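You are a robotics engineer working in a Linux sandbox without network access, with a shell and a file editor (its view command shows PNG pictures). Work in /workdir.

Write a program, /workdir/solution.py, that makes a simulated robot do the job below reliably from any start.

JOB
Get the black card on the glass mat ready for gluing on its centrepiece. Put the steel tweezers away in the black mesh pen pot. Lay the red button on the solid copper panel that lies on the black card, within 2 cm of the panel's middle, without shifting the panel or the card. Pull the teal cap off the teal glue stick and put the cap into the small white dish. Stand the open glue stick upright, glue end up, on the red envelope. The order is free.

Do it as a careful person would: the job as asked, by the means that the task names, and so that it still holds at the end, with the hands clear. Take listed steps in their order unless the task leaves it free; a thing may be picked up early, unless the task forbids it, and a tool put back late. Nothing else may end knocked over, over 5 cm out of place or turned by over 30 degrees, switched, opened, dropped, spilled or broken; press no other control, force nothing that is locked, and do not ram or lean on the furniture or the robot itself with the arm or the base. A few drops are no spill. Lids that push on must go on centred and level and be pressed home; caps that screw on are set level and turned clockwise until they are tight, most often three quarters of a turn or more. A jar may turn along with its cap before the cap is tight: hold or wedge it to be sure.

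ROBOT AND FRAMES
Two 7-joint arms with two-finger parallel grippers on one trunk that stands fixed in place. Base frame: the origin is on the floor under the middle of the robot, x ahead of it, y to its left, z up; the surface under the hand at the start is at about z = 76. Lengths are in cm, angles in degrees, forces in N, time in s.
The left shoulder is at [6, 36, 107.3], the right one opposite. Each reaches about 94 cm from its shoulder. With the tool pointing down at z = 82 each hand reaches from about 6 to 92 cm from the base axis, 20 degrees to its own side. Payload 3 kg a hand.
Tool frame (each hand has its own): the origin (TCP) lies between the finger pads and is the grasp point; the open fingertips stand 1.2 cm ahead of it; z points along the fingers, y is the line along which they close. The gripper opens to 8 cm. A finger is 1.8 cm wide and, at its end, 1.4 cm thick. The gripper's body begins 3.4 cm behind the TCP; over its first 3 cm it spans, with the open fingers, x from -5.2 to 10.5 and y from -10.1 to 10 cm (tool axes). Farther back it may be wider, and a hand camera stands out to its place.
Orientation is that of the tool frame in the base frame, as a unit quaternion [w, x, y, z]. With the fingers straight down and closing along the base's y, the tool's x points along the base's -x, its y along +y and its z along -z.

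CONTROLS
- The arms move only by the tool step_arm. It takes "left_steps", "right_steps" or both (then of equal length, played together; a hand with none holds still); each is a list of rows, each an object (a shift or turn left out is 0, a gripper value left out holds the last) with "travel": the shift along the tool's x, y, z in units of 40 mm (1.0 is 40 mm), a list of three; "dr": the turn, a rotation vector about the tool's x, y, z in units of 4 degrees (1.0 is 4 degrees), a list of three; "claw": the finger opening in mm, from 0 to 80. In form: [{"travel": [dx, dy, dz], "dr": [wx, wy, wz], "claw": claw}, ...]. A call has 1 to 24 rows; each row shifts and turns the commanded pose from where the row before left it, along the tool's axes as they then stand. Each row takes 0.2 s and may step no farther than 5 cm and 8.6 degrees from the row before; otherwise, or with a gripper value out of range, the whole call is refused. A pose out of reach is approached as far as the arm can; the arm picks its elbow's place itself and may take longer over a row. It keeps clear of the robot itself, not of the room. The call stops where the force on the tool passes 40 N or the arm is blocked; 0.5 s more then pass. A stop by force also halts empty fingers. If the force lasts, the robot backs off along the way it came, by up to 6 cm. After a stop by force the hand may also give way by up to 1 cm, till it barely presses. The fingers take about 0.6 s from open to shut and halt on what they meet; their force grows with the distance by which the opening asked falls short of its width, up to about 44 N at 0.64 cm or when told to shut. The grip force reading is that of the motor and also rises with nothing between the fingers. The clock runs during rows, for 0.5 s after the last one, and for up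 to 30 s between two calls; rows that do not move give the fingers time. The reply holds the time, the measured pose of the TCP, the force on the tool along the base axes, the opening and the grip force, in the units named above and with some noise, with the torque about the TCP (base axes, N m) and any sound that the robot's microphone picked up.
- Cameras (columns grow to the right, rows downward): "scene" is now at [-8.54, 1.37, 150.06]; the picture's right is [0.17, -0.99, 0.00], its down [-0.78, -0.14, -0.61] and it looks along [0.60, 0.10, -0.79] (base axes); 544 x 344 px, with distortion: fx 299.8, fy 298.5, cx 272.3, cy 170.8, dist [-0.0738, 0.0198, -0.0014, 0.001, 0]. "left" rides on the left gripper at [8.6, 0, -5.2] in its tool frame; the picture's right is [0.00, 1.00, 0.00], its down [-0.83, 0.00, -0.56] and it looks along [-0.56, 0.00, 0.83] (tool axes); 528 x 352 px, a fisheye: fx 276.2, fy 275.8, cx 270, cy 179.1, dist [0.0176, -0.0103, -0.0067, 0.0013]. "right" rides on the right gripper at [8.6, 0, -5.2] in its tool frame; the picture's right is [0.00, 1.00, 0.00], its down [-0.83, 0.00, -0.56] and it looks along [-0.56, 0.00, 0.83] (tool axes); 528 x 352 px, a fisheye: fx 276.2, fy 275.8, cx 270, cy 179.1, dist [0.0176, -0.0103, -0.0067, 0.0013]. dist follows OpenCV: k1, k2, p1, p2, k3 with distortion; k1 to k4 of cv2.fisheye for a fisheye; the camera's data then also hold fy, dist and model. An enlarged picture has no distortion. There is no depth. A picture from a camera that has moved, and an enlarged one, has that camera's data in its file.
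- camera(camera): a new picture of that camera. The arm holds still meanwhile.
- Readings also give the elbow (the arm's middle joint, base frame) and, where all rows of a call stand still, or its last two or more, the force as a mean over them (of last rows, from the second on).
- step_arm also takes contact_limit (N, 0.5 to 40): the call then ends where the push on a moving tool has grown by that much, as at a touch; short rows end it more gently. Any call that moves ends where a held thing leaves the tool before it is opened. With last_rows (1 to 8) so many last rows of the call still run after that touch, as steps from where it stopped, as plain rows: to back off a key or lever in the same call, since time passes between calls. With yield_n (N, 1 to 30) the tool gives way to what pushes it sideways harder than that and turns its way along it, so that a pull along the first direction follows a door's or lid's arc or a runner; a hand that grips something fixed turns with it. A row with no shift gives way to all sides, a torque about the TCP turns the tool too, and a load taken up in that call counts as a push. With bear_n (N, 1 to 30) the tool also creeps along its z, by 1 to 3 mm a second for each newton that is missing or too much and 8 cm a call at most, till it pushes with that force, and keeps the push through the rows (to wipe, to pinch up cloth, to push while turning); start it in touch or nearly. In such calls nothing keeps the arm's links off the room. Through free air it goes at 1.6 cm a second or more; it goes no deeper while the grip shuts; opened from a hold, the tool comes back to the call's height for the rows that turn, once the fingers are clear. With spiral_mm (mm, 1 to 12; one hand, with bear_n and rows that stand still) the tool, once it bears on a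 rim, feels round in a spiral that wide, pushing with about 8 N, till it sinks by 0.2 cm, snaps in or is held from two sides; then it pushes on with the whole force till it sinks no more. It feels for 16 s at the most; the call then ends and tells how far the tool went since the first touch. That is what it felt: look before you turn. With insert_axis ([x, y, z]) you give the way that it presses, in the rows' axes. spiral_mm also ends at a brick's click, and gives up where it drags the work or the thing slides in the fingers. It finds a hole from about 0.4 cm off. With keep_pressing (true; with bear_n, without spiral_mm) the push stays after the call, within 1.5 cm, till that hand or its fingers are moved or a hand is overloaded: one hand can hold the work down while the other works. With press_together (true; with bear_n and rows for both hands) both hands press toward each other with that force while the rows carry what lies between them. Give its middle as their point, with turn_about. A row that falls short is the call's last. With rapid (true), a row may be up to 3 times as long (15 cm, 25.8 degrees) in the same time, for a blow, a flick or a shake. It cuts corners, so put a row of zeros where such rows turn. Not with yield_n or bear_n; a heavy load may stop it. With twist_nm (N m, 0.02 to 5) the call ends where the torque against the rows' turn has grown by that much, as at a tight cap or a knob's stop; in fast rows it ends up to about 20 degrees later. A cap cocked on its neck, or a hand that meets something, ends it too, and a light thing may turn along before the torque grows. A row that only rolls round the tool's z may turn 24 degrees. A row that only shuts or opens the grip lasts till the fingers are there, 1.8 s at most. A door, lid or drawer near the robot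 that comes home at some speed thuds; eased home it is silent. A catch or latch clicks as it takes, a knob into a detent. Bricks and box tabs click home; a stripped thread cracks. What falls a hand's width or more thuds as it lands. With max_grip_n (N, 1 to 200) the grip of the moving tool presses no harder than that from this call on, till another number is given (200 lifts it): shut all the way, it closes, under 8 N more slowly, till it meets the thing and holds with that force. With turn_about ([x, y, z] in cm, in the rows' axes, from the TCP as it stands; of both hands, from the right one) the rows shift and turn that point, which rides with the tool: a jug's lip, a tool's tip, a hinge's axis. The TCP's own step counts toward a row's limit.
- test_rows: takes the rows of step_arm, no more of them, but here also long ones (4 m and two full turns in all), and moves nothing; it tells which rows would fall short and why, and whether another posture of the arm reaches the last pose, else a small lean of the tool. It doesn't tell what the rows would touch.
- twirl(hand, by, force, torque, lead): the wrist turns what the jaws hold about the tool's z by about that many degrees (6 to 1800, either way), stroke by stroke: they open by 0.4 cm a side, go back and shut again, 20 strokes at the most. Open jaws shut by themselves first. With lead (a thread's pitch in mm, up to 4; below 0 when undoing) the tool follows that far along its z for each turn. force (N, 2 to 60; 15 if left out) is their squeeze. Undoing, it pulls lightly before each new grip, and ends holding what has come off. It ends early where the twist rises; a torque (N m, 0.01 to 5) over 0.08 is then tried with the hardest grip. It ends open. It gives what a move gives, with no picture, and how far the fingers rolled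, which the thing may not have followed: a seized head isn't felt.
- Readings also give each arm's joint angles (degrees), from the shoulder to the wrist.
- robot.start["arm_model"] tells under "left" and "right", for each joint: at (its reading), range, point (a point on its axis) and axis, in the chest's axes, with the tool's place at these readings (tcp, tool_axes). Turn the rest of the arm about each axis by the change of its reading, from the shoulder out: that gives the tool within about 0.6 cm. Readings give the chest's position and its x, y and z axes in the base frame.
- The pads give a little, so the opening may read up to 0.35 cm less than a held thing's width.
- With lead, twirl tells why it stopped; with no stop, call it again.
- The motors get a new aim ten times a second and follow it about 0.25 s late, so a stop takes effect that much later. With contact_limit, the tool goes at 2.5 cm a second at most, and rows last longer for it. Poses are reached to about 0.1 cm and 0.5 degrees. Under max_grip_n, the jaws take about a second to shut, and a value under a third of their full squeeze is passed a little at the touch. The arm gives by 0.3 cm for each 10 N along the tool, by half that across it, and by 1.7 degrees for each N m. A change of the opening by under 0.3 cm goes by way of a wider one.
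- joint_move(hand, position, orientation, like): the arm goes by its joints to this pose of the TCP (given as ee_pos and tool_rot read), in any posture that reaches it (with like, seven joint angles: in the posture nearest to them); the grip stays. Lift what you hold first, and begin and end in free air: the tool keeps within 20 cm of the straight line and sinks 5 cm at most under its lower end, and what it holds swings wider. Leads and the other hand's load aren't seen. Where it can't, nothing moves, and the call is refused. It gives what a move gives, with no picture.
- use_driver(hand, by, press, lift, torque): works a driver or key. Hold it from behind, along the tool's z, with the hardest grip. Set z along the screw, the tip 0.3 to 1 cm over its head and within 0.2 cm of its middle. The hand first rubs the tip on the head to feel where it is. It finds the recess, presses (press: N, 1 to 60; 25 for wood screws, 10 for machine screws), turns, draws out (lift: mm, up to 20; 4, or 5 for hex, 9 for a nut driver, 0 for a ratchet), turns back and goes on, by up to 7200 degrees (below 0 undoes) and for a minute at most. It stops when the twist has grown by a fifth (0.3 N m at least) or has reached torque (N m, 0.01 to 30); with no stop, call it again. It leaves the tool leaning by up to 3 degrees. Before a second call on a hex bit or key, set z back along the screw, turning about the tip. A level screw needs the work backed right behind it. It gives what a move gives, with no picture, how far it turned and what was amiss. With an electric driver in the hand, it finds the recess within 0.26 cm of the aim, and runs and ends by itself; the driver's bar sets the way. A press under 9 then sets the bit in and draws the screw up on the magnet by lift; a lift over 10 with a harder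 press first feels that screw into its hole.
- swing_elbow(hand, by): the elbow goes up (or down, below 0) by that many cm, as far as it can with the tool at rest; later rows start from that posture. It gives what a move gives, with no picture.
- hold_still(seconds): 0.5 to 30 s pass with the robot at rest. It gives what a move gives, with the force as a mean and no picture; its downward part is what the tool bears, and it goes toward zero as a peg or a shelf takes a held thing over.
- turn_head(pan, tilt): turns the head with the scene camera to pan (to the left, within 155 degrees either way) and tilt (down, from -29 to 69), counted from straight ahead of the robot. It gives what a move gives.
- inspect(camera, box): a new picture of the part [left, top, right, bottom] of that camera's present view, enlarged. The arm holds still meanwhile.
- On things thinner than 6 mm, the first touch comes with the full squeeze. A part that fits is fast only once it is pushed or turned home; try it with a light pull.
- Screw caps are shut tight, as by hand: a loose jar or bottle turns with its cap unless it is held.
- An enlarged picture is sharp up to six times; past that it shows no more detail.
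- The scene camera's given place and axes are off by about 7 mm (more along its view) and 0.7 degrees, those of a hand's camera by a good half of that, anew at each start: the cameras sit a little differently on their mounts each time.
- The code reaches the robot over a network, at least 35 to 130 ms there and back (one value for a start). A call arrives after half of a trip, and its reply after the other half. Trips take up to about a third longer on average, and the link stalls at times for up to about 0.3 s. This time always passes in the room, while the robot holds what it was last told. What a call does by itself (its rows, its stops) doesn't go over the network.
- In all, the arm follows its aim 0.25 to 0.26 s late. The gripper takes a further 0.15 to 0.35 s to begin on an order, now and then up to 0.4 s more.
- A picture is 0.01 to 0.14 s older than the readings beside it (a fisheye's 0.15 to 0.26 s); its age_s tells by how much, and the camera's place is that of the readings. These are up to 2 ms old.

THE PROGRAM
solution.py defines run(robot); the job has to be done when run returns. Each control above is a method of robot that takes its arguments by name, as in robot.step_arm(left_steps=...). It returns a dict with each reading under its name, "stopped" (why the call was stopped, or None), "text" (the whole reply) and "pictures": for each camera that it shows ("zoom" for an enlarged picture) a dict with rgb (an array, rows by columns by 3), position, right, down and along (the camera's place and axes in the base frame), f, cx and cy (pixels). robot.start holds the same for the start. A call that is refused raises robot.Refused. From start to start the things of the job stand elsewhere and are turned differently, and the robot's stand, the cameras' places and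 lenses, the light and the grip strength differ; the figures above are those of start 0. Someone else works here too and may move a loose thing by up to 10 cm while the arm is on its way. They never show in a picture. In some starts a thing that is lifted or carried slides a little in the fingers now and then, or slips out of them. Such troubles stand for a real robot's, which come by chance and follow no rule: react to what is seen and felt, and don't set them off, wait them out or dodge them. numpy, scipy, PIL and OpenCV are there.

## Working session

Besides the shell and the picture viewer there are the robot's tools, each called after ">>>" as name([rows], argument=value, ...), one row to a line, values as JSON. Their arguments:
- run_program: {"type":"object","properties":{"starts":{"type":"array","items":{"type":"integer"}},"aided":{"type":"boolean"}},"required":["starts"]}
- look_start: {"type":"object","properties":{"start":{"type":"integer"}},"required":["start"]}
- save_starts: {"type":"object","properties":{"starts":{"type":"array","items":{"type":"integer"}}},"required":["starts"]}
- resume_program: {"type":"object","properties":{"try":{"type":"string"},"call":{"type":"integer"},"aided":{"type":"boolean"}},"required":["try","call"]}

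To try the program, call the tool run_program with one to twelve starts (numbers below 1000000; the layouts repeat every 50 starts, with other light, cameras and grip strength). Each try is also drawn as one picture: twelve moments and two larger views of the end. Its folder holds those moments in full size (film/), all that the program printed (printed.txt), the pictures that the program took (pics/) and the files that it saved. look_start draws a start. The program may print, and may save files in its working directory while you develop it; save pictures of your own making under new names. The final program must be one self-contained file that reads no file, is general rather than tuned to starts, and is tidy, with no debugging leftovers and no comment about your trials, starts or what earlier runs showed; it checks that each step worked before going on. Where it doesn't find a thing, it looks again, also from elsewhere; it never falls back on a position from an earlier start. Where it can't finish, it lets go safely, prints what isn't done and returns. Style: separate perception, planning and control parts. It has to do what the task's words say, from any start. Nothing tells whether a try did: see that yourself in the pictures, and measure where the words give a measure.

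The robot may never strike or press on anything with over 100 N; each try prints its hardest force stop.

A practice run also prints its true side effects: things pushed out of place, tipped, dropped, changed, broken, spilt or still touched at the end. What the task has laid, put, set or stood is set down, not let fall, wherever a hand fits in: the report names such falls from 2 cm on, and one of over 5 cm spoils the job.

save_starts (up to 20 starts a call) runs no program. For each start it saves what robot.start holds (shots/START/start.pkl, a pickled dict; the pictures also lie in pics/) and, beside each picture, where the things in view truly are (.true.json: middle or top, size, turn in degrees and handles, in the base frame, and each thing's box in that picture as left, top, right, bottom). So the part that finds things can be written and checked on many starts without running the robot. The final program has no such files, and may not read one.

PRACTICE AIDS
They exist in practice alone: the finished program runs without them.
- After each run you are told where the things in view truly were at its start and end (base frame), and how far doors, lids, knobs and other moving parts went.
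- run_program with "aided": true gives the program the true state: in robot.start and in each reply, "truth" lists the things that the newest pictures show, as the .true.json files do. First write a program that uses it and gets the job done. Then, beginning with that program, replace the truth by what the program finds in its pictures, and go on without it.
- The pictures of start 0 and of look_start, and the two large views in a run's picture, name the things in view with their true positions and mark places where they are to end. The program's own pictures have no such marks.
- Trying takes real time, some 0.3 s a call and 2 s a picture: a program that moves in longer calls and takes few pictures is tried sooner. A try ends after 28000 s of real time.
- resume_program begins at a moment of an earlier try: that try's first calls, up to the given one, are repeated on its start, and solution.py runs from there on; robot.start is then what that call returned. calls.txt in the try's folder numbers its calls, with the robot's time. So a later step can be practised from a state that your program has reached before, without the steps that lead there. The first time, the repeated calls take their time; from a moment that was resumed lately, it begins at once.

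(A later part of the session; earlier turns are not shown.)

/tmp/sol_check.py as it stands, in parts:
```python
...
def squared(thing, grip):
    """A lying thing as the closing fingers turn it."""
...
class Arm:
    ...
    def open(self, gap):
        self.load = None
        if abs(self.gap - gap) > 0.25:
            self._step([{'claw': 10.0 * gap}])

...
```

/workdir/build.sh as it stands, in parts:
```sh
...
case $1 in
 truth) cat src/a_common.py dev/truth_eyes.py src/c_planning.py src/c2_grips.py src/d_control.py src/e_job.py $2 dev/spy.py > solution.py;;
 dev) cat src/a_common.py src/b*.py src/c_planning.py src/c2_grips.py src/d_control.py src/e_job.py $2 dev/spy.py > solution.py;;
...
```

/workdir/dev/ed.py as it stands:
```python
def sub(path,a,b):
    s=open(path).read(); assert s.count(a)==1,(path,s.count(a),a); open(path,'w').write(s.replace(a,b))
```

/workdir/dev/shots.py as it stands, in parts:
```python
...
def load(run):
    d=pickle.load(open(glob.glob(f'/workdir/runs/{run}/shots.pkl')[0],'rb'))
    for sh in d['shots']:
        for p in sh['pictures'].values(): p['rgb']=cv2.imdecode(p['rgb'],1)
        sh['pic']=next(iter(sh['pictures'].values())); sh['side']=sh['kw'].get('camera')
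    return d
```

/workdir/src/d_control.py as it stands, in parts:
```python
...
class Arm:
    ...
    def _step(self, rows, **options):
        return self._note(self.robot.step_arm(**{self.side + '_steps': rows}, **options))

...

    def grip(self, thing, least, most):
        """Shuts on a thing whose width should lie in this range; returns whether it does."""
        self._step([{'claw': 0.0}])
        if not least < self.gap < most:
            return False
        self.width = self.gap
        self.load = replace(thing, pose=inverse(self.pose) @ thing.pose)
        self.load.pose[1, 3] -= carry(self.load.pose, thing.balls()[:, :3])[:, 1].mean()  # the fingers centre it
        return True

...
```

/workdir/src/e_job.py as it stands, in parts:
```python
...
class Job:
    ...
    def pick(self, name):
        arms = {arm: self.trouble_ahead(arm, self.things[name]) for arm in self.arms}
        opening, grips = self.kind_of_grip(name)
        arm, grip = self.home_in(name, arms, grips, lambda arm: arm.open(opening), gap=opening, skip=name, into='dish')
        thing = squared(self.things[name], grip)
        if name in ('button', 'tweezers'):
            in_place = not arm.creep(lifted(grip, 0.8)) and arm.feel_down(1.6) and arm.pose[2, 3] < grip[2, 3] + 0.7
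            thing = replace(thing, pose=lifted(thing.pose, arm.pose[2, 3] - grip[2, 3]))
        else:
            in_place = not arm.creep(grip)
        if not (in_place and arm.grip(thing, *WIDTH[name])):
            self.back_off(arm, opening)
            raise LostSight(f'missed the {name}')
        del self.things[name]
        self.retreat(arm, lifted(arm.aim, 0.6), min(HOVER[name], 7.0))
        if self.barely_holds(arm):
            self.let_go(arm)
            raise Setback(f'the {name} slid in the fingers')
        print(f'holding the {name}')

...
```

>>> resume_program(try="056_start36", call=59)

```text
start 36: the program ran to its end; ended at 124 s after 3 calls; force stops 0; side effects: button red is still touched; picture: runs/062_start36/film.png
truly, at the start (base frame, cm): steel craft tweezers middle [76.6, -7.2, 76.8], turned -122.0 degrees; pen pot middle [42.4, 1.3, 80.9], turned 10.0 degrees; button middle [25.2, 5.9, 76.2], turned -132.0 degrees; copper spacer panel middle [58.7, 14.5, 76.6], turned -93.0 degrees; glue stick middle [45.0, -13.0, 80.3], turned -90.0 degrees; small dish middle [58.9, -7.7, 77.7], turned -179.0 degrees; red envelope middle [30.6, 26.0, 76.0], turned -96.0 degrees; glue stick cap middle [45.0, -13.0, 84.1], turned -90.0 degrees; yellow gel pen cap middle [46.0, 1.4, 86.8], turned 10.0 degrees; red gel pen cap middle [45.8, 2.4, 86.7], turned 10.0 degrees; yellow gel pen middle [43.2, 0.9, 82.3], turned 10.0 degrees; red gel pen middle [43.0, 2.0, 82.3], turned 10.0 degrees; white background panel middle [61.5, -25.0, 76.0], turned -92.0 degrees; cream card base middle [57.5, -40.5, 76.0], turned -88.0 degrees; cream greeting label middle [70.5, -23.5, 76.0], turned -87.0 degrees; copper art deco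 frame middle [59.6, 4.6, 76.5], turned -95.0 degrees
truly, at the end (base frame, cm): steel craft tweezers middle [76.6, -7.2, 76.8], turned -122.0 degrees; pen pot middle [42.4, 1.3, 80.9], turned 10.0 degrees; button middle [25.3, 7.6, 77.4], turned -124.0 degrees; copper spacer panel middle [58.7, 14.5, 76.6], turned -93.0 degrees; glue stick middle [45.0, -13.0, 80.3], turned -90.0 degrees; small dish middle [58.9, -7.7, 77.7], turned -179.0 degrees; red envelope middle [30.6, 26.0, 76.0], turned -96.0 degrees; red gel pen middle [43.0, 2.0, 82.3], turned 10.0 degrees; yellow gel pen middle [43.2, 0.9, 82.3], turned 10.0 degrees; red gel pen cap middle [45.8, 2.4, 86.7], turned 10.0 degrees; yellow gel pen cap middle [46.0, 1.4, 86.8], turned 10.0 degrees; black card panel middle [58.7, 14.7, 76.5], turned -94.0 degrees; copper art deco frame middle [59.6, 4.6, 76.5], turned -95.0 degrees; sliding press bed middle [69.4, 65.0, 81.3], slid to 0.0 (shut 0.0, open 17.0); ruler middle [51.5, 87.0, 76.1], turned -89.0 degrees; press crank middle [77.0, 61.8, 85.1], turned to 0.0 degrees (shut 0.0, open 360.0)
truly, parts that move: sliding press bed slides from 0 (shut) to 170 (open) mm: 0 at the start, 0 to 0 on the way, 0 at the end; press crank turns from 0 (shut) to 360 (open) degrees: 0 at the start, 0 to 0 on the way, 0 at the end
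start 121.4 [25.22, 7.59, 77.24] F [0.4, 0.1, 0.4] M [-0.02, 0.03, 0.02] gap 4.14 0.0 stopped in row 9 (right hand): the force on the tool changed by as muc
up 122.2 [25.21, 7.59, 77.24] F [1.1, -0.4, 0.3] M [-0.02, 0.0, 0.05] gap 4.15 0.0 
shut 123.3 [25.19, 7.64, 77.24] F [-0.6, -0.2, 0.0] M [0.02, 0.02, 0.01] gap 2.02 33.1 
lift 124.3 [25.22, 7.58, 78.46] F [0.1, 0.3, -0.3] M [-0.01, 0.0, 0.01] gap 2.02 33.4
```

```bash
cd /workdir && cat > solution.py <<'E'
def show(tag, r):
    print(tag, r['time_s'], r['right_ee_pos'], 'F', r['right_contact_force'], 'M', r['right_moment'], 'gap', r['right_finger_gap'], r['right_gripper_force'], (r.get('stopped') or '')[:70])
def run(robot):
    show('start', robot.start)
    show('shut', robot.step_arm(right_steps=[{'claw': c} for c in (38, 34, 30, 26, 22, 18, 0)]))
    show('lift', robot.step_arm(right_steps=[{'travel': [0, 0, -0.15]}] * 2))
E
```

```text
(no output)
```

>>> resume_program(try="056_start36", call=28)

```text
start 36: the program ran to its end; ended at 63 s after 2 calls; force stops 0; side effects: button red is still touched; picture: runs/063_start36/film.png
truly, at the start (base frame, cm): steel craft tweezers middle [76.6, -7.2, 76.8], turned -122.0 degrees; pen pot middle [42.4, 1.3, 80.9], turned 10.0 degrees; button middle [25.2, 5.9, 76.2], turned -132.0 degrees; copper spacer panel middle [58.7, 14.5, 76.6], turned -93.0 degrees; glue stick middle [45.0, -13.0, 80.3], turned -90.0 degrees; small dish middle [58.9, -7.7, 77.7], turned -179.0 degrees; red envelope middle [30.6, 26.0, 76.0], turned -96.0 degrees; glue stick cap middle [45.0, -13.0, 84.1], turned -90.0 degrees; yellow gel pen cap middle [46.0, 1.4, 86.8], turned 10.0 degrees; red gel pen cap middle [45.8, 2.4, 86.7], turned 10.0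 degrees; yellow gel pen middle [43.2, 0.9, 82.3], turned 10.0 degrees; red gel pen middle [43.0, 2.0, 82.3], turned 10.0 degrees; white background panel middle [61.5, -25.0, 76.0], turned -92.0 degrees; cream card base middle [57.5, -40.5, 76.0], turned -88.0 degrees; cream greeting label middle [70.5, -23.5, 76.0], turned -87.0 degrees; copper art deco frame middle [59.6, 4.6, 76.5], turned -95.0 degrees
truly, at the end (base frame, cm): steel craft tweezers middle [76.6, -7.2, 76.8], turned -122.0 degrees; pen pot middle [42.4, 1.3, 80.9], turned 10.0 degrees; button middle [25.2, 5.9, 77.3], turned -131.0 degrees; copper spacer panel middle [58.7, 14.5, 76.6], turned -93.0 degrees; glue stick middle [45.0, -13.0, 80.3], turned -90.0 degrees; small dish middle [58.9, -7.7, 77.7], turned -179.0 degrees; red envelope middle [30.6, 26.0, 76.0], turned -96.0 degrees; red gel pen middle [43.0, 2.0, 82.3], turned 10.0 degrees; yellow gel pen middle [43.2, 0.9, 82.3], turned 10.0 degrees; red gel pen cap middle [45.8, 2.4, 86.7], turned 10.0 degrees; yellow gel pen cap middle [46.0, 1.4, 86.8], turned 10.0 degrees; copper art deco frame middle [59.6, 4.6, 76.5], turned -95.0 degrees; black card panel middle [58.7, 14.7, 76.5], turned -94.0 degrees; sliding press bed middle [69.4, 65.0, 81.3], slid to 0.0 (shut 0.0, open 17.0); ruler middle [51.5, 87.0, 76.1], turned -89.0 degrees; press crank middle [77.0, 61.8, 85.1], turned to 0.0 degrees (shut 0.0, open 360.0)
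truly, parts that move: sliding press bed slides from 0 (shut) to 170 (open) mm: 0 at the start, 0 to 0 on the way, 0 at the end; press crank turns from 0 (shut) to 360 (open) degrees: 0 at the start, 0 to 0 on the way, 0 at the end
start 59.9 [25.0, 5.88, 77.22] F [-0.4, 0.3, -0.4] M [-0.01, -0.01, 0.0] gap 4.2 0.1 stopped in row 9 (right hand): the force on the tool changed by as muc
shut 62.1 [24.99, 5.87, 77.22] F [0.9, -0.4, -0.1] M [-0.01, 0.0, 0.03] gap 2.02 32.7 
lift 63.1 [24.96, 5.86, 78.29] F [-0.2, -0.3, 0.5] M [0.03, 0.02, 0.01] gap 2.02 32.4
```

>>> resume_program(try="056_start36", call=59)

```text
start 36: the program ran to its end; ended at 125 s after 2 calls; force stops 0; side effects: button red is still touched; picture: runs/064_start36/film.png
truly, at the start (base frame, cm): steel craft tweezers middle [76.6, -7.2, 76.8], turned -122.0 degrees; pen pot middle [42.4, 1.3, 80.9], turned 10.0 degrees; button middle [25.2, 5.9, 76.2], turned -132.0 degrees; copper spacer panel middle [58.7, 14.5, 76.6], turned -93.0 degrees; glue stick middle [45.0, -13.0, 80.3], turned -90.0 degrees; small dish middle [58.9, -7.7, 77.7], turned -179.0 degrees; red envelope middle [30.6, 26.0, 76.0], turned -96.0 degrees; glue stick cap middle [45.0, -13.0, 84.1], turned -90.0 degrees; yellow gel pen cap middle [46.0, 1.4, 86.8], turned 10.0 degrees; red gel pen cap middle [45.8, 2.4, 86.7], turned 10.0 degrees; yellow gel pen middle [43.2, 0.9, 82.3], turned 10.0 degrees; red gel pen middle [43.0, 2.0, 82.3], turned 10.0 degrees; white background panel middle [61.5, -25.0, 76.0], turned -92.0 degrees; cream card base middle [57.5, -40.5, 76.0], turned -88.0 degrees; cream greeting label middle [70.5, -23.5, 76.0], turned -87.0 degrees; copper art deco frame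 middle [59.6, 4.6, 76.5], turned -95.0 degrees
truly, at the end (base frame, cm): steel craft tweezers middle [76.6, -7.2, 76.8], turned -122.0 degrees; pen pot middle [42.4, 1.3, 80.9], turned 10.0 degrees; button middle [25.3, 7.6, 77.4], turned -125.0 degrees; copper spacer panel middle [58.7, 14.5, 76.6], turned -93.0 degrees; glue stick middle [45.0, -13.0, 80.3], turned -90.0 degrees; small dish middle [58.9, -7.7, 77.7], turned -179.0 degrees; red envelope middle [30.6, 26.0, 76.0], turned -96.0 degrees; red gel pen middle [43.0, 2.0, 82.3], turned 10.0 degrees; yellow gel pen middle [43.2, 0.9, 82.3], turned 10.0 degrees; red gel pen cap middle [45.8, 2.4, 86.7], turned 10.0 degrees; yellow gel pen cap middle [46.0, 1.4, 86.8], turned 10.0 degrees; black card panel middle [58.7, 14.7, 76.5], turned -94.0 degrees; copper art deco frame middle [59.6, 4.6, 76.5], turned -95.0 degrees; sliding press bed middle [69.4, 65.0, 81.3], slid to 0.0 (shut 0.0, open 17.0); ruler middle [51.5, 87.0, 76.1], turned -89.0 degrees; press crank middle [77.0, 61.8, 85.1], turned to 0.0 degrees (shut 0.0, open 360.0)
truly, parts that move: sliding press bed slides from 0 (shut) to 170 (open) mm: 0 at the start, 0 to 0 on the way, 0 at the end; press crank turns from 0 (shut) to 360 (open) degrees: 0 at the start, 0 to 0 on the way, 0 at the end
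start 121.4 [25.22, 7.59, 77.24] F [0.4, 0.1, 0.4] M [-0.02, 0.03, 0.02] gap 4.14 0.0 stopped in row 9 (right hand): the force on the tool changed by as muc
shut 123.9 [25.17, 7.59, 77.24] F [-0.3, 0.0, 0.9] M [-0.01, 0.0, 0.02] gap 2.06 32.9 
lift 124.8 [25.26, 7.63, 78.43] F [-0.5, -0.4, 0.4] M [0.01, -0.06, -0.04] gap 2.06 32.7
```

```bash
cd /workdir && cat > /tmp/e.py <<'E'
import sys; sys.path.insert(0,'dev')
from ed import sub
sub('src/d_control.py','''    def grip(self, thing, least, most):
        """Shuts on a thing whose width should lie in this range; returns whether it does."""
        self._step([{'claw': 0.0}])
''','''    def grip(self, thing, least, most, slowly=False):
        """Shuts on a thing whose width should lie in this range; returns whether it does.

        slowly: step by step, for fingertips that graze a surface and would catch on it.
        """
        on_the_way = np.arange(self.gap - 0.4, least, -0.4).tolist() if slowly else []
        self._step([{'claw': 10.0 * gap} for gap in on_the_way + [0.0]])
''')
sub('src/e_job.py','''        thing = squared(self.things[name], grip)
        if name in ('button', 'tweezers'):
''','''        thing, flat = squared(self.things[name], grip), name in ('button', 'tweezers')
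        if flat:
''')
sub('src/e_job.py','''        if not (in_place and arm.grip(thing, *WIDTH[name])):''','''        if not (in_place and arm.grip(thing, *WIDTH[name], slowly=flat)):''')
E
python3 /tmp/e.py; grep -n "TRAVEL_HEIGHT" src/*.py; grep -n "LAMP" src/*.py | head
cat > solution.py <<'E'
def show(tag, r):
    print(tag, r['time_s'], r['right_ee_pos'], r['right_tool_rot'], 'F', r['right_contact_force'], 'M', r['right_moment'], r['right_joint angles'], r['right_elbow'], (r.get('stopped') or '')[:70])
def run(robot):
    show('start', robot.start)
    print(robot.start['left_ee_pos'])
    for i in range(3):
        show('down', robot.step_arm(right_steps=[{'travel': [0, 0, 0.6]}] * 3))
E
```

```text
src/c2_grips.py:22:    height = TRAVEL_HEIGHT - 2 * (kind == 'elsewhere')
src/c_planning.py:9:TRAVEL_HEIGHT = 99.0
src/c_planning.py:34:        self.parked = self.solve((shift((36, 54 * self.sign, TRAVEL_HEIGHT + 1)) @ POINTING_DOWN)[None])[0][0]
src/c_planning.py:295:        rise = min(rise, max(0.0 if level is None else -99.0, TRAVEL_HEIGHT + 3 - pose[2, 3]))
src/e_job.py:136:                arm.move(lifted(arm.aim, TRAVEL_HEIGHT - arm.aim[2, 3]))  # at first, they may be between the lamps
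```

>>> resume_program(try="056_start31", call=1)

```text
start 31: the program ran to its end; ended at 6 s after 3 calls; force stops 0; side effects: none; picture: runs/065_start31/film.png
truly, at the start (base frame, cm): steel craft tweezers middle [71.6, -12.2, 76.8], turned -122.0 degrees; pen pot middle [32.8, -3.7, 80.9], turned -109.0 degrees; button middle [30.3, 26.3, 76.2], turned 5.0 degrees; copper spacer panel middle [53.7, 9.5, 76.6], turned -93.0 degrees; glue stick middle [40.0, -18.0, 80.3], turned -90.0 degrees; small dish middle [55.6, -11.2, 77.7], turned -2.0 degrees; red envelope middle [33.5, 14.5, 76.0], turned -120.0 degrees; clear glue cap middle [67.7, 21.1, 78.1], turned -90.0 degrees; glue stick cap middle [40.0, -18.0, 84.1], turned -90.0 degrees; copper tree base middle [73.0, 16.0, 76.6], turned -63.0 degrees; wide copper tree tier middle [73.5, 17.2, 76.5], turned -30.0 degrees; glass craft mat middle [64.1, 9.7, 76.2], turned -90.0 degrees; copper offcut middle [71.3, 30.5, 76.6], turned 70.0 degrees; black card panel middle [53.7, 9.7, 76.5], turned -94.0 degrees; copper tree top middle [75.2, 14.4, 76.5], turned -63.0 degrees; copper offcut middle [73.9, 29.9, 76.7], turned -95.0 degrees
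truly, at the end (base frame, cm): steel craft tweezers middle [71.6, -12.2, 76.8], turned -122.0 degrees; pen pot middle [32.8, -3.7, 80.9], turned -109.0 degrees; button middle [30.3, 26.3, 76.2], turned 5.0 degrees; copper spacer panel middle [53.7, 9.5, 76.6], turned -93.0 degrees; glue stick middle [40.0, -18.0, 80.3], turned -90.0 degrees; small dish middle [55.6, -11.2, 77.7], turned -2.0 degrees; red envelope middle [33.5, 14.5, 76.0], turned -120.0 degrees; clear glue cap middle [67.7, 21.1, 78.1], turned -90.0 degrees; glue stick cap middle [40.0, -18.0, 84.1], turned -90.0 degrees; copper tree base middle [73.0, 16.0, 76.6], turned -63.0 degrees; wide copper tree tier middle [73.5, 17.2, 76.5], turned -30.0 degrees; white background panel middle [56.5, -30.0, 76.0], turned -92.0 degrees; glass craft mat middle [64.1, 9.7, 76.2], turned -90.0 degrees; copper offcut middle [71.3, 30.5, 76.6], turned 70.0 degrees; black card panel middle [53.7, 9.7, 76.5], turned -94.0 degrees; copper tree top middle [75.2, 14.4, 76.5], turned -63.0 degrees
start 1.8 [55.64, -20.94, 116.6] [0.0, 0.0, 1.0, 0.0] F [-0.4, 0.6, 0.2] M [0.01, 0.01, -0.01] [11.6, -7.9, 5.0, 113.5, 0.7, 74.3, 16.4] [9.64, -34.53, 139.74] 
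[61.81, 21.65, 99.04]
down 2.9 [55.64, -20.76, 114.44] [0.0, 0.0, 1.0, 0.0] F [-0.2, 0.0, 0.5] M [-0.05, 0.0, 0.0] [11.7, -7.4, 5.1, 116.2, 0.7, 71.2, 16.6] [9.76, -34.59, 139.62] stopped in row 3 (right hand): the arm was blocked; the commanded pose
down 4.2 [55.57, -20.69, 107.17] [0.0, 0.0, 1.0, 0.0] F [0.3, -0.5, -0.3] M [-0.06, 0.04, 0.02] [11.7, -4.8, 5.4, 124.1, 0.5, 60.7, 16.8] [11.1, -34.0, 139.36] 
down 5.5 [55.55, -20.77, 100.07] [0.0, 0.0, 1.0, 0.0] F [-0.4, 0.9, 0.8] M [0.0, 0.01, 0.0] [11.6, 0.0, 5.5, 129.7, 0.0, 50.4, 17.1] [13.81, -33.79, 138.89]
```

View /workdir/runs/056_start31/film.png

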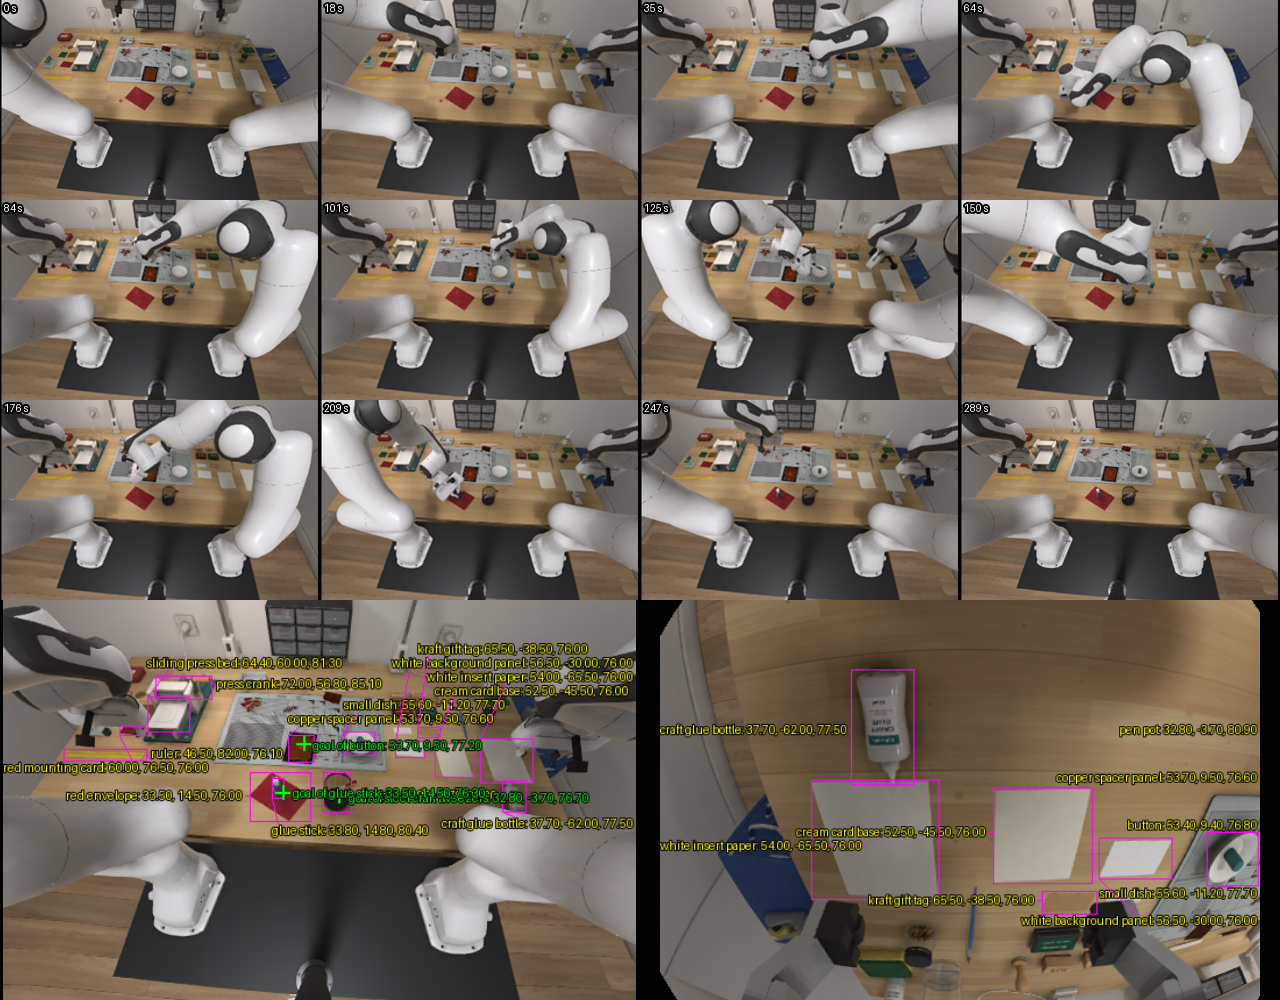

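```bash
cd /workdir && grep -n -i "lamp" src/*.py; sed -n 1,290p src/c_planning.py; ls shots | wc -l; ls shots | tr '\n' ' '; grep -l "blocked" runs/*/printed.txt
```

```text
src/c_planning.py:8:HEADROOM, HEADROOM_FROM = 131.0, 52.0  # desk lamps hang over the far part of the desk
src/c_planning.py:190:        """Slack of the arm to things, desk, lamps, the trunk and the other arm."""
src/c_planning.py:195:        to_lamps = np.hypot(np.maximum(0, HEADROOM - arm[..., 2]), np.maximum(0, HEADROOM_FROM - arm[..., 0]))
src/c_planning.py:196:        slack = np.minimum(slack, to_lamps - radii).min(1)
src/e_job.py:136:                arm.move(lifted(arm.aim, TRAVEL_HEIGHT - arm.aim[2, 3]))  # at first, they may be between the lamps
# ======================================================================================
# Planning
# ======================================================================================

HAND_POINTS = np.vstack([box_points(low, high, 2.0) for low, high in HAND_BOXES])
HAND_BALLS = np.array([[0, y, -7.5, 4.2] for y in (-7.5, -3.7, 0, 3.7, 7.5)]
                      + [[0, 0, -1.5, 3.2], [9, 0, -6.8, 2.0], [-4, 0, -6.5, 2.6]])
HEADROOM, HEADROOM_FROM = 131.0, 52.0  # desk lamps hang over the far part of the desk
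TRAVEL_HEIGHT = 99.0
OVER_ALL = DESK + PEN_LENGTH  # higher than anything that may have been moved into the way
POINTING_DOWN = frame((0, 0, 0), -Z, -X)


class ArmModel:
    """Kinematics and bulk of one arm. Postures come in stacks of shape (n, 7)."""

    EASY = np.array([15.0, 5.0, 10.0, 120.0, 0.0, 65.0, -45.0])
    STIFFNESS = np.array([0.5, 0.6, 1.0, 0.1, 0.25, 0.4, 0.08])
    LIMIT_MARGIN, LEAST_ELBOW_BEND = 5.0, 36.0

    def __init__(self, model, chest):
        self.zero = np.array(model['at'], float)
        limits = np.array(model['range'], float)
        self.low, self.high = limits[:, 0] + self.LIMIT_MARGIN, limits[:, 1] - self.LIMIT_MARGIN
        self.low[3] = self.LEAST_ELBOW_BEND
        self.points = np.array(model['point'], float) + chest
        self.axes = unit(model['axis'])
        self.cross = np.array([np.cross(np.eye(3), axis) for axis in self.axes])
        tool_axes = np.array(model['tool_axes'], float)
        self.tool = frame(np.array(model['tcp']) + chest, tool_axes[2], tool_axes[0])
        self.shoulder = self.points[0]
        self.sign = np.sign(self.shoulder[1])
        self.ball_links, self.ball_points, self.ball_radii = self._bulk()
        self.parked = self.solve((shift((36, 54 * self.sign, TRAVEL_HEIGHT + 1)) @ POINTING_DOWN)[None])[0][0]

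    def _bulk(self):
        """Balls that cover the arm from the upper arm to the wrist, and the link of each."""
        shoulder, elbow, wrist = self.points[1], self.points[3], self.points[5]
        forearm = self.axes[4] * np.sign(self.axes[4] @ (wrist - elbow))
        inward = self.axes[5] * -np.sign(self.axes[5][1]) * self.sign
        balls = [(2, shoulder + (elbow - shoulder) * share, 7.0) for share in (0.35, 0.65)]
        balls += [(3, elbow + self.axes[3] * offset, 7.0) for offset in (-5, 5)]
        balls += [(4, wrist - forearm * back, 6.3) for back in (34, 28, 22)]
        balls += [(4, wrist - forearm * back + inward * offset, 5.2)
                  for back, offset in ((18, 4.5), (12, 7), (6, 8), (0, 8), (0, 4))]
        balls += [(5, wrist, 5.6)]
        balls += [(6, carry(self.tool, np.array([[0, 0, z]]))[0], 4.7) for z in (-14, -17.5, -21, -24.5)]
        return tuple(np.array(column) for column in zip(*balls))

    def links(self, postures):
        angles = np.radians(postures - self.zero)[..., None, None]
        rotations = np.eye(3) + np.sin(angles) * self.cross + (1 - np.cos(angles)) * (self.cross @ self.cross)
        links = np.zeros(postures.shape + (4, 4))
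        links[..., :3, :3] = rotations
        links[..., :3, 3] = self.points - (rotations @ self.points[..., None])[..., 0]
        links[..., 3, 3] = 1
        for joint in range(1, 7):
            links[:, joint] = links[:, joint - 1] @ links[:, joint]
        return links

    def poses(self, postures):
        return self.links(postures)[:, 6] @ self.tool

    def balls(self, postures):
        links = self.links(postures)[:, self.ball_links]
        return (links[..., :3, :3] @ self.ball_points[..., None])[..., 0] + links[..., :3, 3]

    def all_balls(self, posture):
        """Arm and hand in one posture, as rows of x, y, z, radius."""
        hand = carry(self.poses(posture[None])[0], HAND_BALLS[:, :3])
        return np.c_[np.vstack([self.balls(posture[None])[0], hand]), np.r_[self.ball_radii, HAND_BALLS[:, 3]]]

    def strain(self, postures):
        """How awkward postures are: far from the easy one, or near a joint's limit."""
        room = np.minimum(postures - self.low, self.high - postures)
        return (self.STIFFNESS * ((postures - self.EASY) / 90) ** 2 + np.maximum(0, 1 - room / 15) ** 2).sum(-1)

    def converge(self, postures, goals, rounds, relax=0.0):
        """Least joint motion toward the goal poses, as the arm's own control does it.

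        With relax, the spare freedom is used to ease the posture. Returns the postures and
        which of them reach their goal.
        """
        for step in range(rounds + 1):
            links = self.links(postures)
            tools = links[:, 6] @ self.tool
            swing = Rotation.from_matrix(goals[:, :3, :3] @ np.swapaxes(tools[:, :3, :3], 1, 2)).as_rotvec()
            error = np.c_[(goals[:, :3, 3] - tools[:, :3, 3]) / 100, swing]
            if step == rounds:
                return postures, np.abs(error * [4, 4, 4, 1, 1, 1]).max(1) < 0.004
            axes = (links[..., :3, :3] @ self.axes[..., None])[..., 0]
            points = (links[..., :3, :3] @ self.points[..., None])[..., 0] + links[..., :3, 3]
            jacobian_t = np.concatenate([np.cross(axes, tools[:, None, :3, 3] - points) / 100, axes], 2)
            jacobian = np.swapaxes(jacobian_t, 1, 2)
            ease = np.zeros_like(postures)
            if relax and step < rounds - 4:
                pushed = np.maximum(0, self.low + 15 - postures) - np.maximum(0, postures - self.high + 15)
                ease = np.radians(relax * (self.STIFFNESS * (self.EASY - postures) + 3 * pushed))
            wanted = error[..., None] - jacobian @ ease[..., None]
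            least = jacobian_t @ np.linalg.solve(jacobian @ jacobian_t + 1e-4 * np.eye(6), wanted)
            change = np.degrees(ease + least[..., 0])
            change *= np.minimum(1, 25 / np.maximum(np.abs(change).max(1, keepdims=True), 1e-9))
            postures = np.clip(postures + change, self.low, self.high)

    def solve(self, goals):
        """The easiest posture for each goal pose, and its strain (infinite if out of reach)."""
        seeds = [[20.0, 15, 10, 115, roll, 60, twist] for roll in (-90, 0, 90) for twist in (-150, -45, 60)]
        starts, targets = np.tile(seeds, (len(goals), 1)), np.repeat(goals, len(seeds), 0)
        postures, reached = self.converge(starts, targets, 32, relax=0.3)
        strain = np.where(reached, self.strain(postures), np.inf).reshape(len(goals), -1)
        best = strain.argmin(1)
        rows = np.arange(len(goals))
        return postures.reshape(len(goals), -1, 7)[rows, best], strain[rows, best]

    def follow(self, postures, paths):
        """Postures along paths of poses (n, k, 4, 4), and which paths can be followed."""
        steps, followed = [], np.ones(len(postures), bool)
        for k in range(paths.shape[1]):
            postures, reached = self.converge(postures, paths[:, k], 3)
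            followed &= reached
            steps.append(postures)
        return np.stack(steps, 1), followed


def path_through(poses, counts):
    """Straight ways through poses, each cut into so many pieces; the first pose is included."""
    legs = [between(a, b, np.arange(1, n + 1) / n) for a, b, n in zip(poses, poses[1:], counts)]
    return np.concatenate([poses[0][None]] + legs)


def piece_counts(poses, length=2.0, angle=8.0):
    return [int(max(1, *np.ceil(np.divide(apart(a, b), (length, angle))))) for a, b in zip(poses, poses[1:])]


def distance_to_vessel(points, vessel, hollow):
    """Distance from points to the pot or the dish as a solid, or to its wall alone; below 0 within."""
    radius, height = (POT_RADIUS, POT_HEIGHT) if vessel.name == 'pot' else (DISH_RADIUS, DISH_HEIGHT)
    radii, heights = level_distance(points, vessel.at), points[..., 2] - vessel.at[2]
    out, above = radii - radius, heights - height
    solid = np.hypot(np.maximum(out, 0), np.maximum(above, 0)) + np.minimum(np.maximum(out, above), 0)
    if not hollow:
        return solid
    if vessel.name == 'pot':
        return np.maximum(solid, -out - 0.5)
    return np.maximum(solid, 0.8 * (heights - DISH_FLOOR) - 0.6 * (radii - DISH_FLOOR_RADIUS))


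class Room:
    """What one arm has to keep clear of. Slack is the clearance left beyond the needed margin."""

    HAND_MARGIN, FINGER_MARGIN, ARM_MARGIN = 0.7, 0.3, 2.0

    def __init__(self, things, model, gap, load=None, other=None, other_hand=True, into=None):
        """load: the held thing in the tool frame; other: the other arm's balls; into: a vessel to be entered."""
        self.model, self.things, self.other, self.into = model, things, other, into
        self.other_hand = other_hand
        fingers = np.vstack([box_points(low, high, 1.5) for low, high in finger_boxes(gap)])
        self.tips = np.c_[fingers, np.zeros(len(fingers))]
        if load is not None:
            balls = load.balls()
            radii = balls[:, 3] * (0.3 if into == 'pot' else 1.0)  # in the pot, the tweezers may brush pens and wall
            self.tips = np.vstack([self.tips, np.c_[carry(load.pose, balls[:, :3]), radii]])

    def distance(self, points, enter=False):
        """Distance from points to the nearest standing thing."""
        nearest = np.full(points.shape[:-1], 50.0)
        for thing in self.things:
            if thing.name in ('pot', 'dish'):
                nearest = np.minimum(nearest, distance_to_vessel(points, thing, enter and thing.name == self.into))
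                for foot, top in thing.pens:
                    nearest = np.minimum(nearest, distance_to_rod(points, foot, top) - PEN_RADIUS - 0.15)
            elif thing.name in ('stick', 'cap', 'tweezers', 'button'):
                balls = thing.balls()
                ends = carry(thing.pose, balls[[0, len(balls) // 2 if thing.name == 'button' else -1], :3])
                nearest = np.minimum(nearest, distance_to_rod(points, *ends) - balls[:, 3].max() - 0.2)
        return nearest

    def hand_slack(self, poses):
        """Slack of the hand and its load to things, and of the hand's body to the desk."""
        body, tips = carry(poses, HAND_POINTS), carry(poses, self.tips[:, :3])
        to_things = np.minimum(self.distance(body).min(-1) - self.HAND_MARGIN,
                               (self.distance(tips, enter=True) - self.tips[:, 3]).min(-1) - self.FINGER_MARGIN)
        return to_things, body[..., 2].min(-1) - MAT - 0.3

    def lowest(self, poses):
        tips = (carry(poses, self.tips[:, :3])[..., 2] - self.tips[:, 3]).min(-1)
        return np.minimum(tips, carry(poses, HAND_POINTS)[..., 2].min(-1))

    def arm_slack(self, postures):
        """Slack of the arm to things, desk, lamps, the trunk and the other arm."""
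        model = self.model
        arm, radii = model.balls(postures), model.ball_radii
        hand = carry(model.poses(postures), HAND_BALLS[:, :3])
        slack = np.minimum(self.distance(arm), arm[..., 2] - MAT) - radii - self.ARM_MARGIN
        to_lamps = np.hypot(np.maximum(0, HEADROOM - arm[..., 2]), np.maximum(0, HEADROOM_FROM - arm[..., 0]))
        slack = np.minimum(slack, to_lamps - radii).min(1)
        outer = model.ball_links >= 5
        far, far_radii = np.concatenate([arm[:, outer], hand], 1), np.r_[radii[outer], HAND_BALLS[:, 3]]
        slack = np.minimum(slack, (far[..., 0] - far_radii).min(1) - model.shoulder[0])
        for base in (model.shoulder, model.shoulder * [1, -1, 1]):
            slack = np.minimum(slack, (distance_to_rod(far, base - 35 * Z, base + 4 * Z) - far_radii).min(1) - 11.0)
        if self.other is not None:
            mine, mine_radii = np.concatenate([arm, hand], 1), np.r_[radii, HAND_BALLS[:, 3]]
            distances = np.linalg.norm(mine[:, :, None] - self.other[:, :3], axis=-1)
            gaps = distances - mine_radii[:, None] - self.other[:, 3]
            if not self.other_hand:
                gaps[:, len(radii):, len(radii):] = 50.0
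            slack = np.minimum(slack, gaps.min((1, 2)) - (2.5 if self.other_hand else 1.0))
        return slack

    def slack(self, postures):
        return np.minimum(np.minimum(*self.hand_slack(self.model.poses(postures))), self.arm_slack(postures))


@dataclass
class Reach:
    """Straight ways through tool poses; the last pose is where the work is done."""
    poses: list
    cost: float = 0.0
    tag: object = None
    postures: np.ndarray = None  # along the ways, once rated


def rate(reaches, room):
    """Those reaches that the arm can do clear of everything, cheapest first."""
    if not reaches:
        return []
    model = room.model
    counts = piece_counts(reaches[0].poses, 2.5)
    paths = np.array([path_through(reach.poses, counts) for reach in reaches])
    to_things, to_desk = (np.array(part) for part in zip(*(np.min(room.hand_slack(path), 1) for path in paths)))
    costs = np.array([reach.cost for reach in reaches]) + 0.5 * np.maximum(0, 2.5 - to_things) ** 2
    index = np.flatnonzero((to_things >= 0) & (to_desk >= 0))
    index = index[np.argsort(costs[index], kind='stable')][:240]
    if not len(index):
        return []
    ends, strain = model.solve(paths[index, -1])
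    postures, followed = model.follow(ends, paths[index, ::-1])
    postures = postures[:, ::-1]
    slack = room.arm_slack(postures.reshape(-1, 7)).reshape(len(index), -1).min(1)
    costs = costs[index] + np.maximum(strain, model.strain(postures[:, 0])) + 0.1 * np.maximum(0, 3 - slack) ** 2
    good = np.flatnonzero(followed & (slack >= 0) & np.isfinite(costs))
    return [replace(reaches[index[i]], cost=costs[i], postures=postures[i]) for i in good[np.argsort(costs[good])]]


def way_is_clear(room, postures, spare, floor):
    """Whether a way keeps its distance; near its ends, as much as they have is enough."""
    poses = room.model.poses(postures)
    to_things, to_desk = room.hand_slack(poses)
    travelled = np.r_[0, np.cumsum(np.linalg.norm(np.diff(poses[:, :3, 3], axis=0), axis=1))]
    for slack, wanted, slope in ((to_things, spare, 0.05 * spare), (to_desk, 0.0, 0.1),
                                 (room.arm_slack(postures), 0.0, 0.1), (room.lowest(poses), floor, 0.3)):
        near_start = slack[0] - 0.25 + slope * travelled
        near_end = slack[-1] - 0.25 + slope * (travelled[-1] - travelled)
        if (slack < np.minimum(wanted, np.minimum(near_start, near_end))).any():
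            return False
    return True


def plan_retreat(room, posture, start, length):
    """The pose to go to from start to get about so far away from the desk: up, back along the fingers, or both."""
    ways = length * np.array([(0, 1), (0.57, 0.57), (1.3, 0.15), (0, 0.43), (0.57, 0.07)])
    goals = [lifted(backed(start, back), rise) for back, rise in ways]
    paths = np.array([path_through([start, goal], [6]) for goal in goals])
    postures, followed = room.model.follow(np.tile(posture, (len(goals), 1)), paths)
    slack = np.array([room.slack(way[1:]).min() for way in postures])
    return goals[np.argmax(np.where(followed, np.minimum(slack, 1.5), -50) - 0.05 * np.arange(len(goals)))]


def plan_glide(room, posture, goal):
    """Poses to go straight through to a goal, as low as the things on the desk allow, or None."""
    start = room.model.poses(posture[None])[0]
    for rise in (0, 3, 6, 9, 13):
        level = max(start[2, 3], goal[2, 3]) + rise
        vias = [shift(Z * (level - pose[2, 3])) @ pose for pose in (start, goal)]
        for poses in ([start, goal],) * (rise == 0) + ([start] + vias + [goal],):
            postures, followed = room.model.follow(posture[None], path_through(poses, piece_counts(poses))[None])
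            if followed[0] and way_is_clear(room, postures[0], 1.5, MAT + 1.5):
                vias = path_through(poses, piece_counts(poses, np.inf, 120.0))  # a half turn could go either way
                return vias[1:], postures[0, -1]
    return None


def plan_swing(room, start, goal):
    """Postures to go through by the joints from one posture to another, or None."""
    model = room.model

    def height(posture):
        return model.poses(posture[None])[0, 2, 3]

150
0 1 10 11 12 13 14 15 16 17 18 19 2 20 200 201 202 203 204 205 206 207 208 209 21 210 211 212 213 214 215 216 217 218 219 22 220 221 222 223 224 225 226 227 228 229 23 24 25 250 251 252 253 254 255 256 257 258 259 26 260 261 262 263 264 265 266 267 268 269 27 270 271 272 273 274 275 276 277 278 279 28 29 3 300 301 302 303 304 305 306 307 308 309 310 311 312 313 314 315 316 317 318 319 320 321 322 323 324 325 326 327 328 329 350 351 352 353 354 355 356 357 358 359 360 361 362 363 364 365 366 367 368 369 370 371 372 373 374 375 376 377 378 379 4 5 6 7 8 9 runs/038_start556/printed.txt
runs/056_start31/printed.txt
runs/065_start31/printed.txt
```

```bash
cd /workdir && head -3 runs/038_start556/printed.txt | cut -c1-200; grep -n blocked runs/038_start556/printed.txt | cut -c1-300; cat > /tmp/l.py <<'E'
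import json,glob,pickle,numpy as np
seen=0
rows=[]
for d in sorted(glob.glob('shots/*'),key=lambda s:int(s.split('/')[1])):
    s=pickle.load(open(d+'/start.pkl','rb'))
    mat=None;l=[]
    for f in glob.glob(d+'/**/*.true.json',recursive=True):
        t=json.load(open(f))
        items=t if isinstance(t,list) else t.get('things',t)
        for it in items:
            if 'lamp' in it['name']:
                l.append(it)
            if 'craft mat' in it['name']: mat=it.get('middle')
    if l and seen<2: seen+=1; print(d,mat,l)
    off=np.array(mat[:2])-[64.1,14.7]
    rows.append((int(d.split('/')[1]),*(np.array(s['left_ee_pos'])-[*off,0]),*(np.array(s['right_ee_pos'])-[*off,0]),*off))
r=np.array(rows); np.set_printoptions(precision=1,suppress=True)
print(r.min(0),r.max(0))
print(r[:30])
E
python3 /tmp/l.py
```

```text
[2] setback: the right arm was stopped (stopped (right hand): the arm was blocked (hand on something outside); the commanded pose is now the measured one)
[3] setback: the right arm was stopped (stopped (right hand): the arm was blocked (hand on something outside); the commanded pose is now the measured one)
[4] setback: the right arm was stopped (stopped (right hand): the arm was blocked (hand on something outside); the commanded pose is now the measured one)
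1:[2] setback: the right arm was stopped (stopped (right hand): the arm was blocked (hand on something outside); the commanded pose is now the measured one)
2:[3] setback: the right arm was stopped (stopped (right hand): the arm was blocked (hand on something outside); the commanded pose is now the measured one)
3:[4] setback: the right arm was stopped (stopped (right hand): the arm was blocked (hand on something outside); the commanded pose is now the measured one)
4:[5] setback: the right arm was stopped (stopped (right hand): the arm was blocked (hand on something outside); the commanded pose is now the measured one)
5:[6] setback: the right arm was stopped (stopped (right hand): the arm was blocked; the commanded pose is now the measured one)
6:[7] setback: the right arm was stopped (stopped (right hand): the arm was blocked (hand on something outside); the commanded pose is now the measured one)Traceback (most recent call last):
  File "/tmp/l.py", line 15, in <module>
    off=np.array(mat[:2])-[64.1,14.7]
                 ~~~^^^^
TypeError: 'NoneType' object is not subscriptable
```

```bash
cd /workdir && sed -i "s/if 'craft mat' in it\['name'\]: mat=it.get('middle')/if 'spacer' in it['name']: mat=np.array(it.get('middle'))+[10.4,0.2,0]/; s/    off=np.array/    if mat is None: continue\n    off=np.array/" /tmp/l.py && python3 /tmp/l.py; ls runs/056_start33/pics | head -6
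```

```text
000_left.json
000_left.png
000_right.json
000_right.png
000_scene.json
000_scene.pngTraceback (most recent call last):
  File "/tmp/l.py", line 13, in <module>
    if 'spacer' in it['name']: mat=np.array(it.get('middle'))+[10.4,0.2,0]
                                   ~~~~~~~~~~~~~~~~~~~~~~~~~~^~~~~~~~~~~~~
TypeError: unsupported operand type(s) for +: 'NoneType' and 'float'
```

View /workdir/runs/056_start33/pics/000_scene.png

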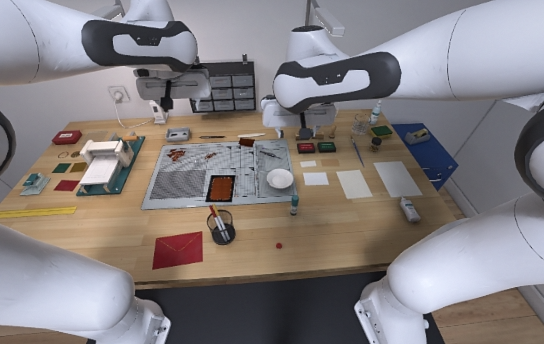

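```bash
cd /workdir && f=$(grep -l "short lamp" -r shots --include=*.true.json | head -1); echo $f; python3 - <<E
import json
t=json.load(open("$f"))
items=t if isinstance(t,list) else t.get('things',t)
for it in items:
    if any(k in it['name'] for k in ('lamp','spacer','craft mat')): print(it)
E
```

```text
shots/251/pics/000_scene.true.json
{'name': 'copper spacer panel', 'centre': [63.7, 4.5, 76.6], 'size': [7.8, 11.7, 0.0], 'yaw': -93.0, 'tilt': 0, 'foot_top_z': [76.5, 76.6], 'box': [236, 177, 257, 197]}
{'name': 'short lamp head', 'centre': [75.8, -32.5, 133.6], 'handles': [[69.6, -32.5, 133.6]], 'moves': 'turns', 'axis': [1.0, 0.0, 0.0], 'pivot': [85.8, -32.5, 133.7], 'now': 0.0, 'shut_open': [-60.0, 60.0], 'box': [339, 15, 353, 29]}
```

```bash
cd /workdir && sed -i "s/it.get('middle')/it.get('centre')/" /tmp/l.py && python3 /tmp/l.py | cut -c1-700; grep -h -o '"name": "long lamp head"[^}]*' -r shots --include=*.true.json | head -2 | cut -c1-300
```

```text
shots/1 [74.1  4.7 76.6] [{'name': 'short lamp head', 'centre': [75.8, -32.5, 133.6], 'handles': [[69.6, -32.5, 133.6]], 'moves': 'turns', 'axis': [1.0, 0.0, 0.0], 'pivot': [85.8, -32.5, 133.7], 'now': 0.0, 'shut_open': [-60.0, 60.0], 'box': [402, 47, 409, 56]}, {'name': 'long lamp head', 'centre': [80.3, 35.1, 133.6], 'handles': [[68.3, 35.1, 133.6]], 'moves': 'turns', 'axis': [1.0, 0.0, 0.0], 'pivot': [96.1, 35.1, 133.7], 'now': 0.0, 'shut_open': [-60.0, 60.0], 'box': [210, 35, 238, 51]}, {'name': 'short lamp head', 'centre': [75.8, -32.5, 133.6], 'handles': [[69.6, -32.5, 133.6]], 'moves': 'turns', 'axis': [1.0, 0.0, 0.0], 'pivot': [85.8, -32.5, 133.7], 'now': 0.0, 'shut_open': [-60.0, 60
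shots/14 [79.1  9.7 76.6] [{'name': 'long lamp head', 'centre': [85.3, 40.1, 133.6], 'handles': [[73.3, 40.1, 133.6]], 'moves': 'turns', 'axis': [1.0, 0.0, 0.0], 'pivot': [101.1, 40.1, 133.7], 'now': 0.0, 'shut_open': [-60.0, 60.0], 'box': [51, 34, 112, 69]}, {'name': 'long lamp head', 'centre': [85.3, 40.1, 133.6], 'handles': [[73.3, 40.1, 133.6]], 'moves': 'turns', 'axis': [1.0, 0.0, 0.0], 'pivot': [101.1, 40.1, 133.7], 'now': 0.0, 'shut_open': [-60.0, 60.0]}, {'name': 'long lamp head', 'centre': [85.3, 40.1, 133.6], 'handles': [[73.3, 40.1, 133.6]], 'moves': 'turns', 'axis': [1.0, 0.0, 0.0], 'pivot': [101.1, 40.1, 133.7], 'now': 0.0, 'shut_open': [-60.0, 60.0]}]
[  0.   33.2  15.2 106.9  33.2 -29.9 106.9   0.  -10. ] [379.   66.2  38.4 117.9  59.5  -8.3 117.9  15.    5. ]
[[  0.   44.8  19.3 116.5  44.7 -19.3 116.2   5.    5. ]
 [  1.   47.8  23.9 114.4  43.8 -15.1 114.6  10.  -10. ]
 [  2.   44.6  26.5 112.   55.8 -10.1 109.6   0.    0. ]
 [  3.   44.3  21.3 116.5  40.  -13.1 117.6   5.   -5. ]
 [  4.   58.   28.5 114.9  45.8 -16.  112.6   5.   -5. ]
 [  5.   47.6  38.4 114.2  40.6 -11.3 107.9   0.    5. ]
 [  6.   47.8  26.2 111.2  41.9 -12.3 107.7   5.    0. ]
 [  7.   55.5  29.7 110.5  50.9 -18.5 115.4   0.  -10. ]
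 [  8.   62.2  21.2 109.   43.2 -12.2 116.8   0.  -10. ]
 [  9.   54.7  28.9 111.1  43.4 -21.7 112.6   0.    0. ]
 [ 10.   39.6  22.  117.3  44.  -18.8 110.4  15.   -5. ]
 [ 11.   59.6  26.7 117.2  44.2 -20.1 110.2   0.    0. ]
 [ 12.   60.   29.3 108.5  47.8 -15.3 108.6   0.   -5. ]
 [ 13.   55.1  26.  113.   45.2 -17.7 110.8   0.    0. ]
 [ 14.   46.1  27.4 109.2  37.8 -14.1 112.7  15.   -5. ]
 [ 15.   53.3  25.1 111.1  46.6 -19.  116.5   0.   -5. ]
 [ 16.   49.4  17.7 106.9  46.8 -12.9 113.4   0.    0. ]
 [ 17.   36.8  24.2 115.2  35.5 -21.6 117.2  15.   -5. ]
 [ 18.   65.2  23.6 110.8  45.4 -17.2 107.9   0.    0. ]
 [ 19.   61.7  23.8 111.1  44.9 -18.4 109.7   0.    0. ]
 [ 20.   53.1  22.4 114.6  45.6 -21.6 117.9   0.    5. ]
 [ 21.   53.7  32.9 113.7  44.9 -13.3 115.3   0.   -5. ]
 [ 22.   52.1  25.4 116.8  46.6 -18.5 110.9   0.    5. ]
 [ 23.   51.5  29.6 112.2  46.3 -14.5 116.3   0.    0. ]
 [ 24.   58.5  29.2 109.4  45.7 -21.4 107.9   0.    5. ]
 [ 25.   50.6  30.4 108.1  44.5  -9.4 111.5   0.  -10. ]
 [ 26.   52.4  25.6 115.4  39.7 -18.9 109.6   5.    0. ]
 [ 27.   63.5  21.3 109.4  42.9 -12.7 109.2   0.  -10. ]
 [ 28.   58.5  16.  107.6  45.7 -21.2 114.5   0.    5. ]
 [ 29.   50.5  19.3 109.5  44.  -20.5 111.    0.    0. ]]
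"name": "long lamp head", "centre": [70.3, 50.2, 133.6], "handles": [[58.3, 50.2, 133.6]], "moves": "turns", "axis": [1.0, 0.0, 0.0], "pivot": [86.1, 50.2, 133.7], "now": 0.0, "shut_open": [-60.0, 60.0], "box": [146, -10, 215, 17]
"name": "long lamp head", "centre": [70.3, 50.2, 133.6], "handles": [[58.3, 50.2, 133.6]], "moves": "turns", "axis": [1.0, 0.0, 0.0], "pivot": [86.1, 50.2, 133.7], "now": 0.0, "shut_open": [-60.0, 60.0]
```

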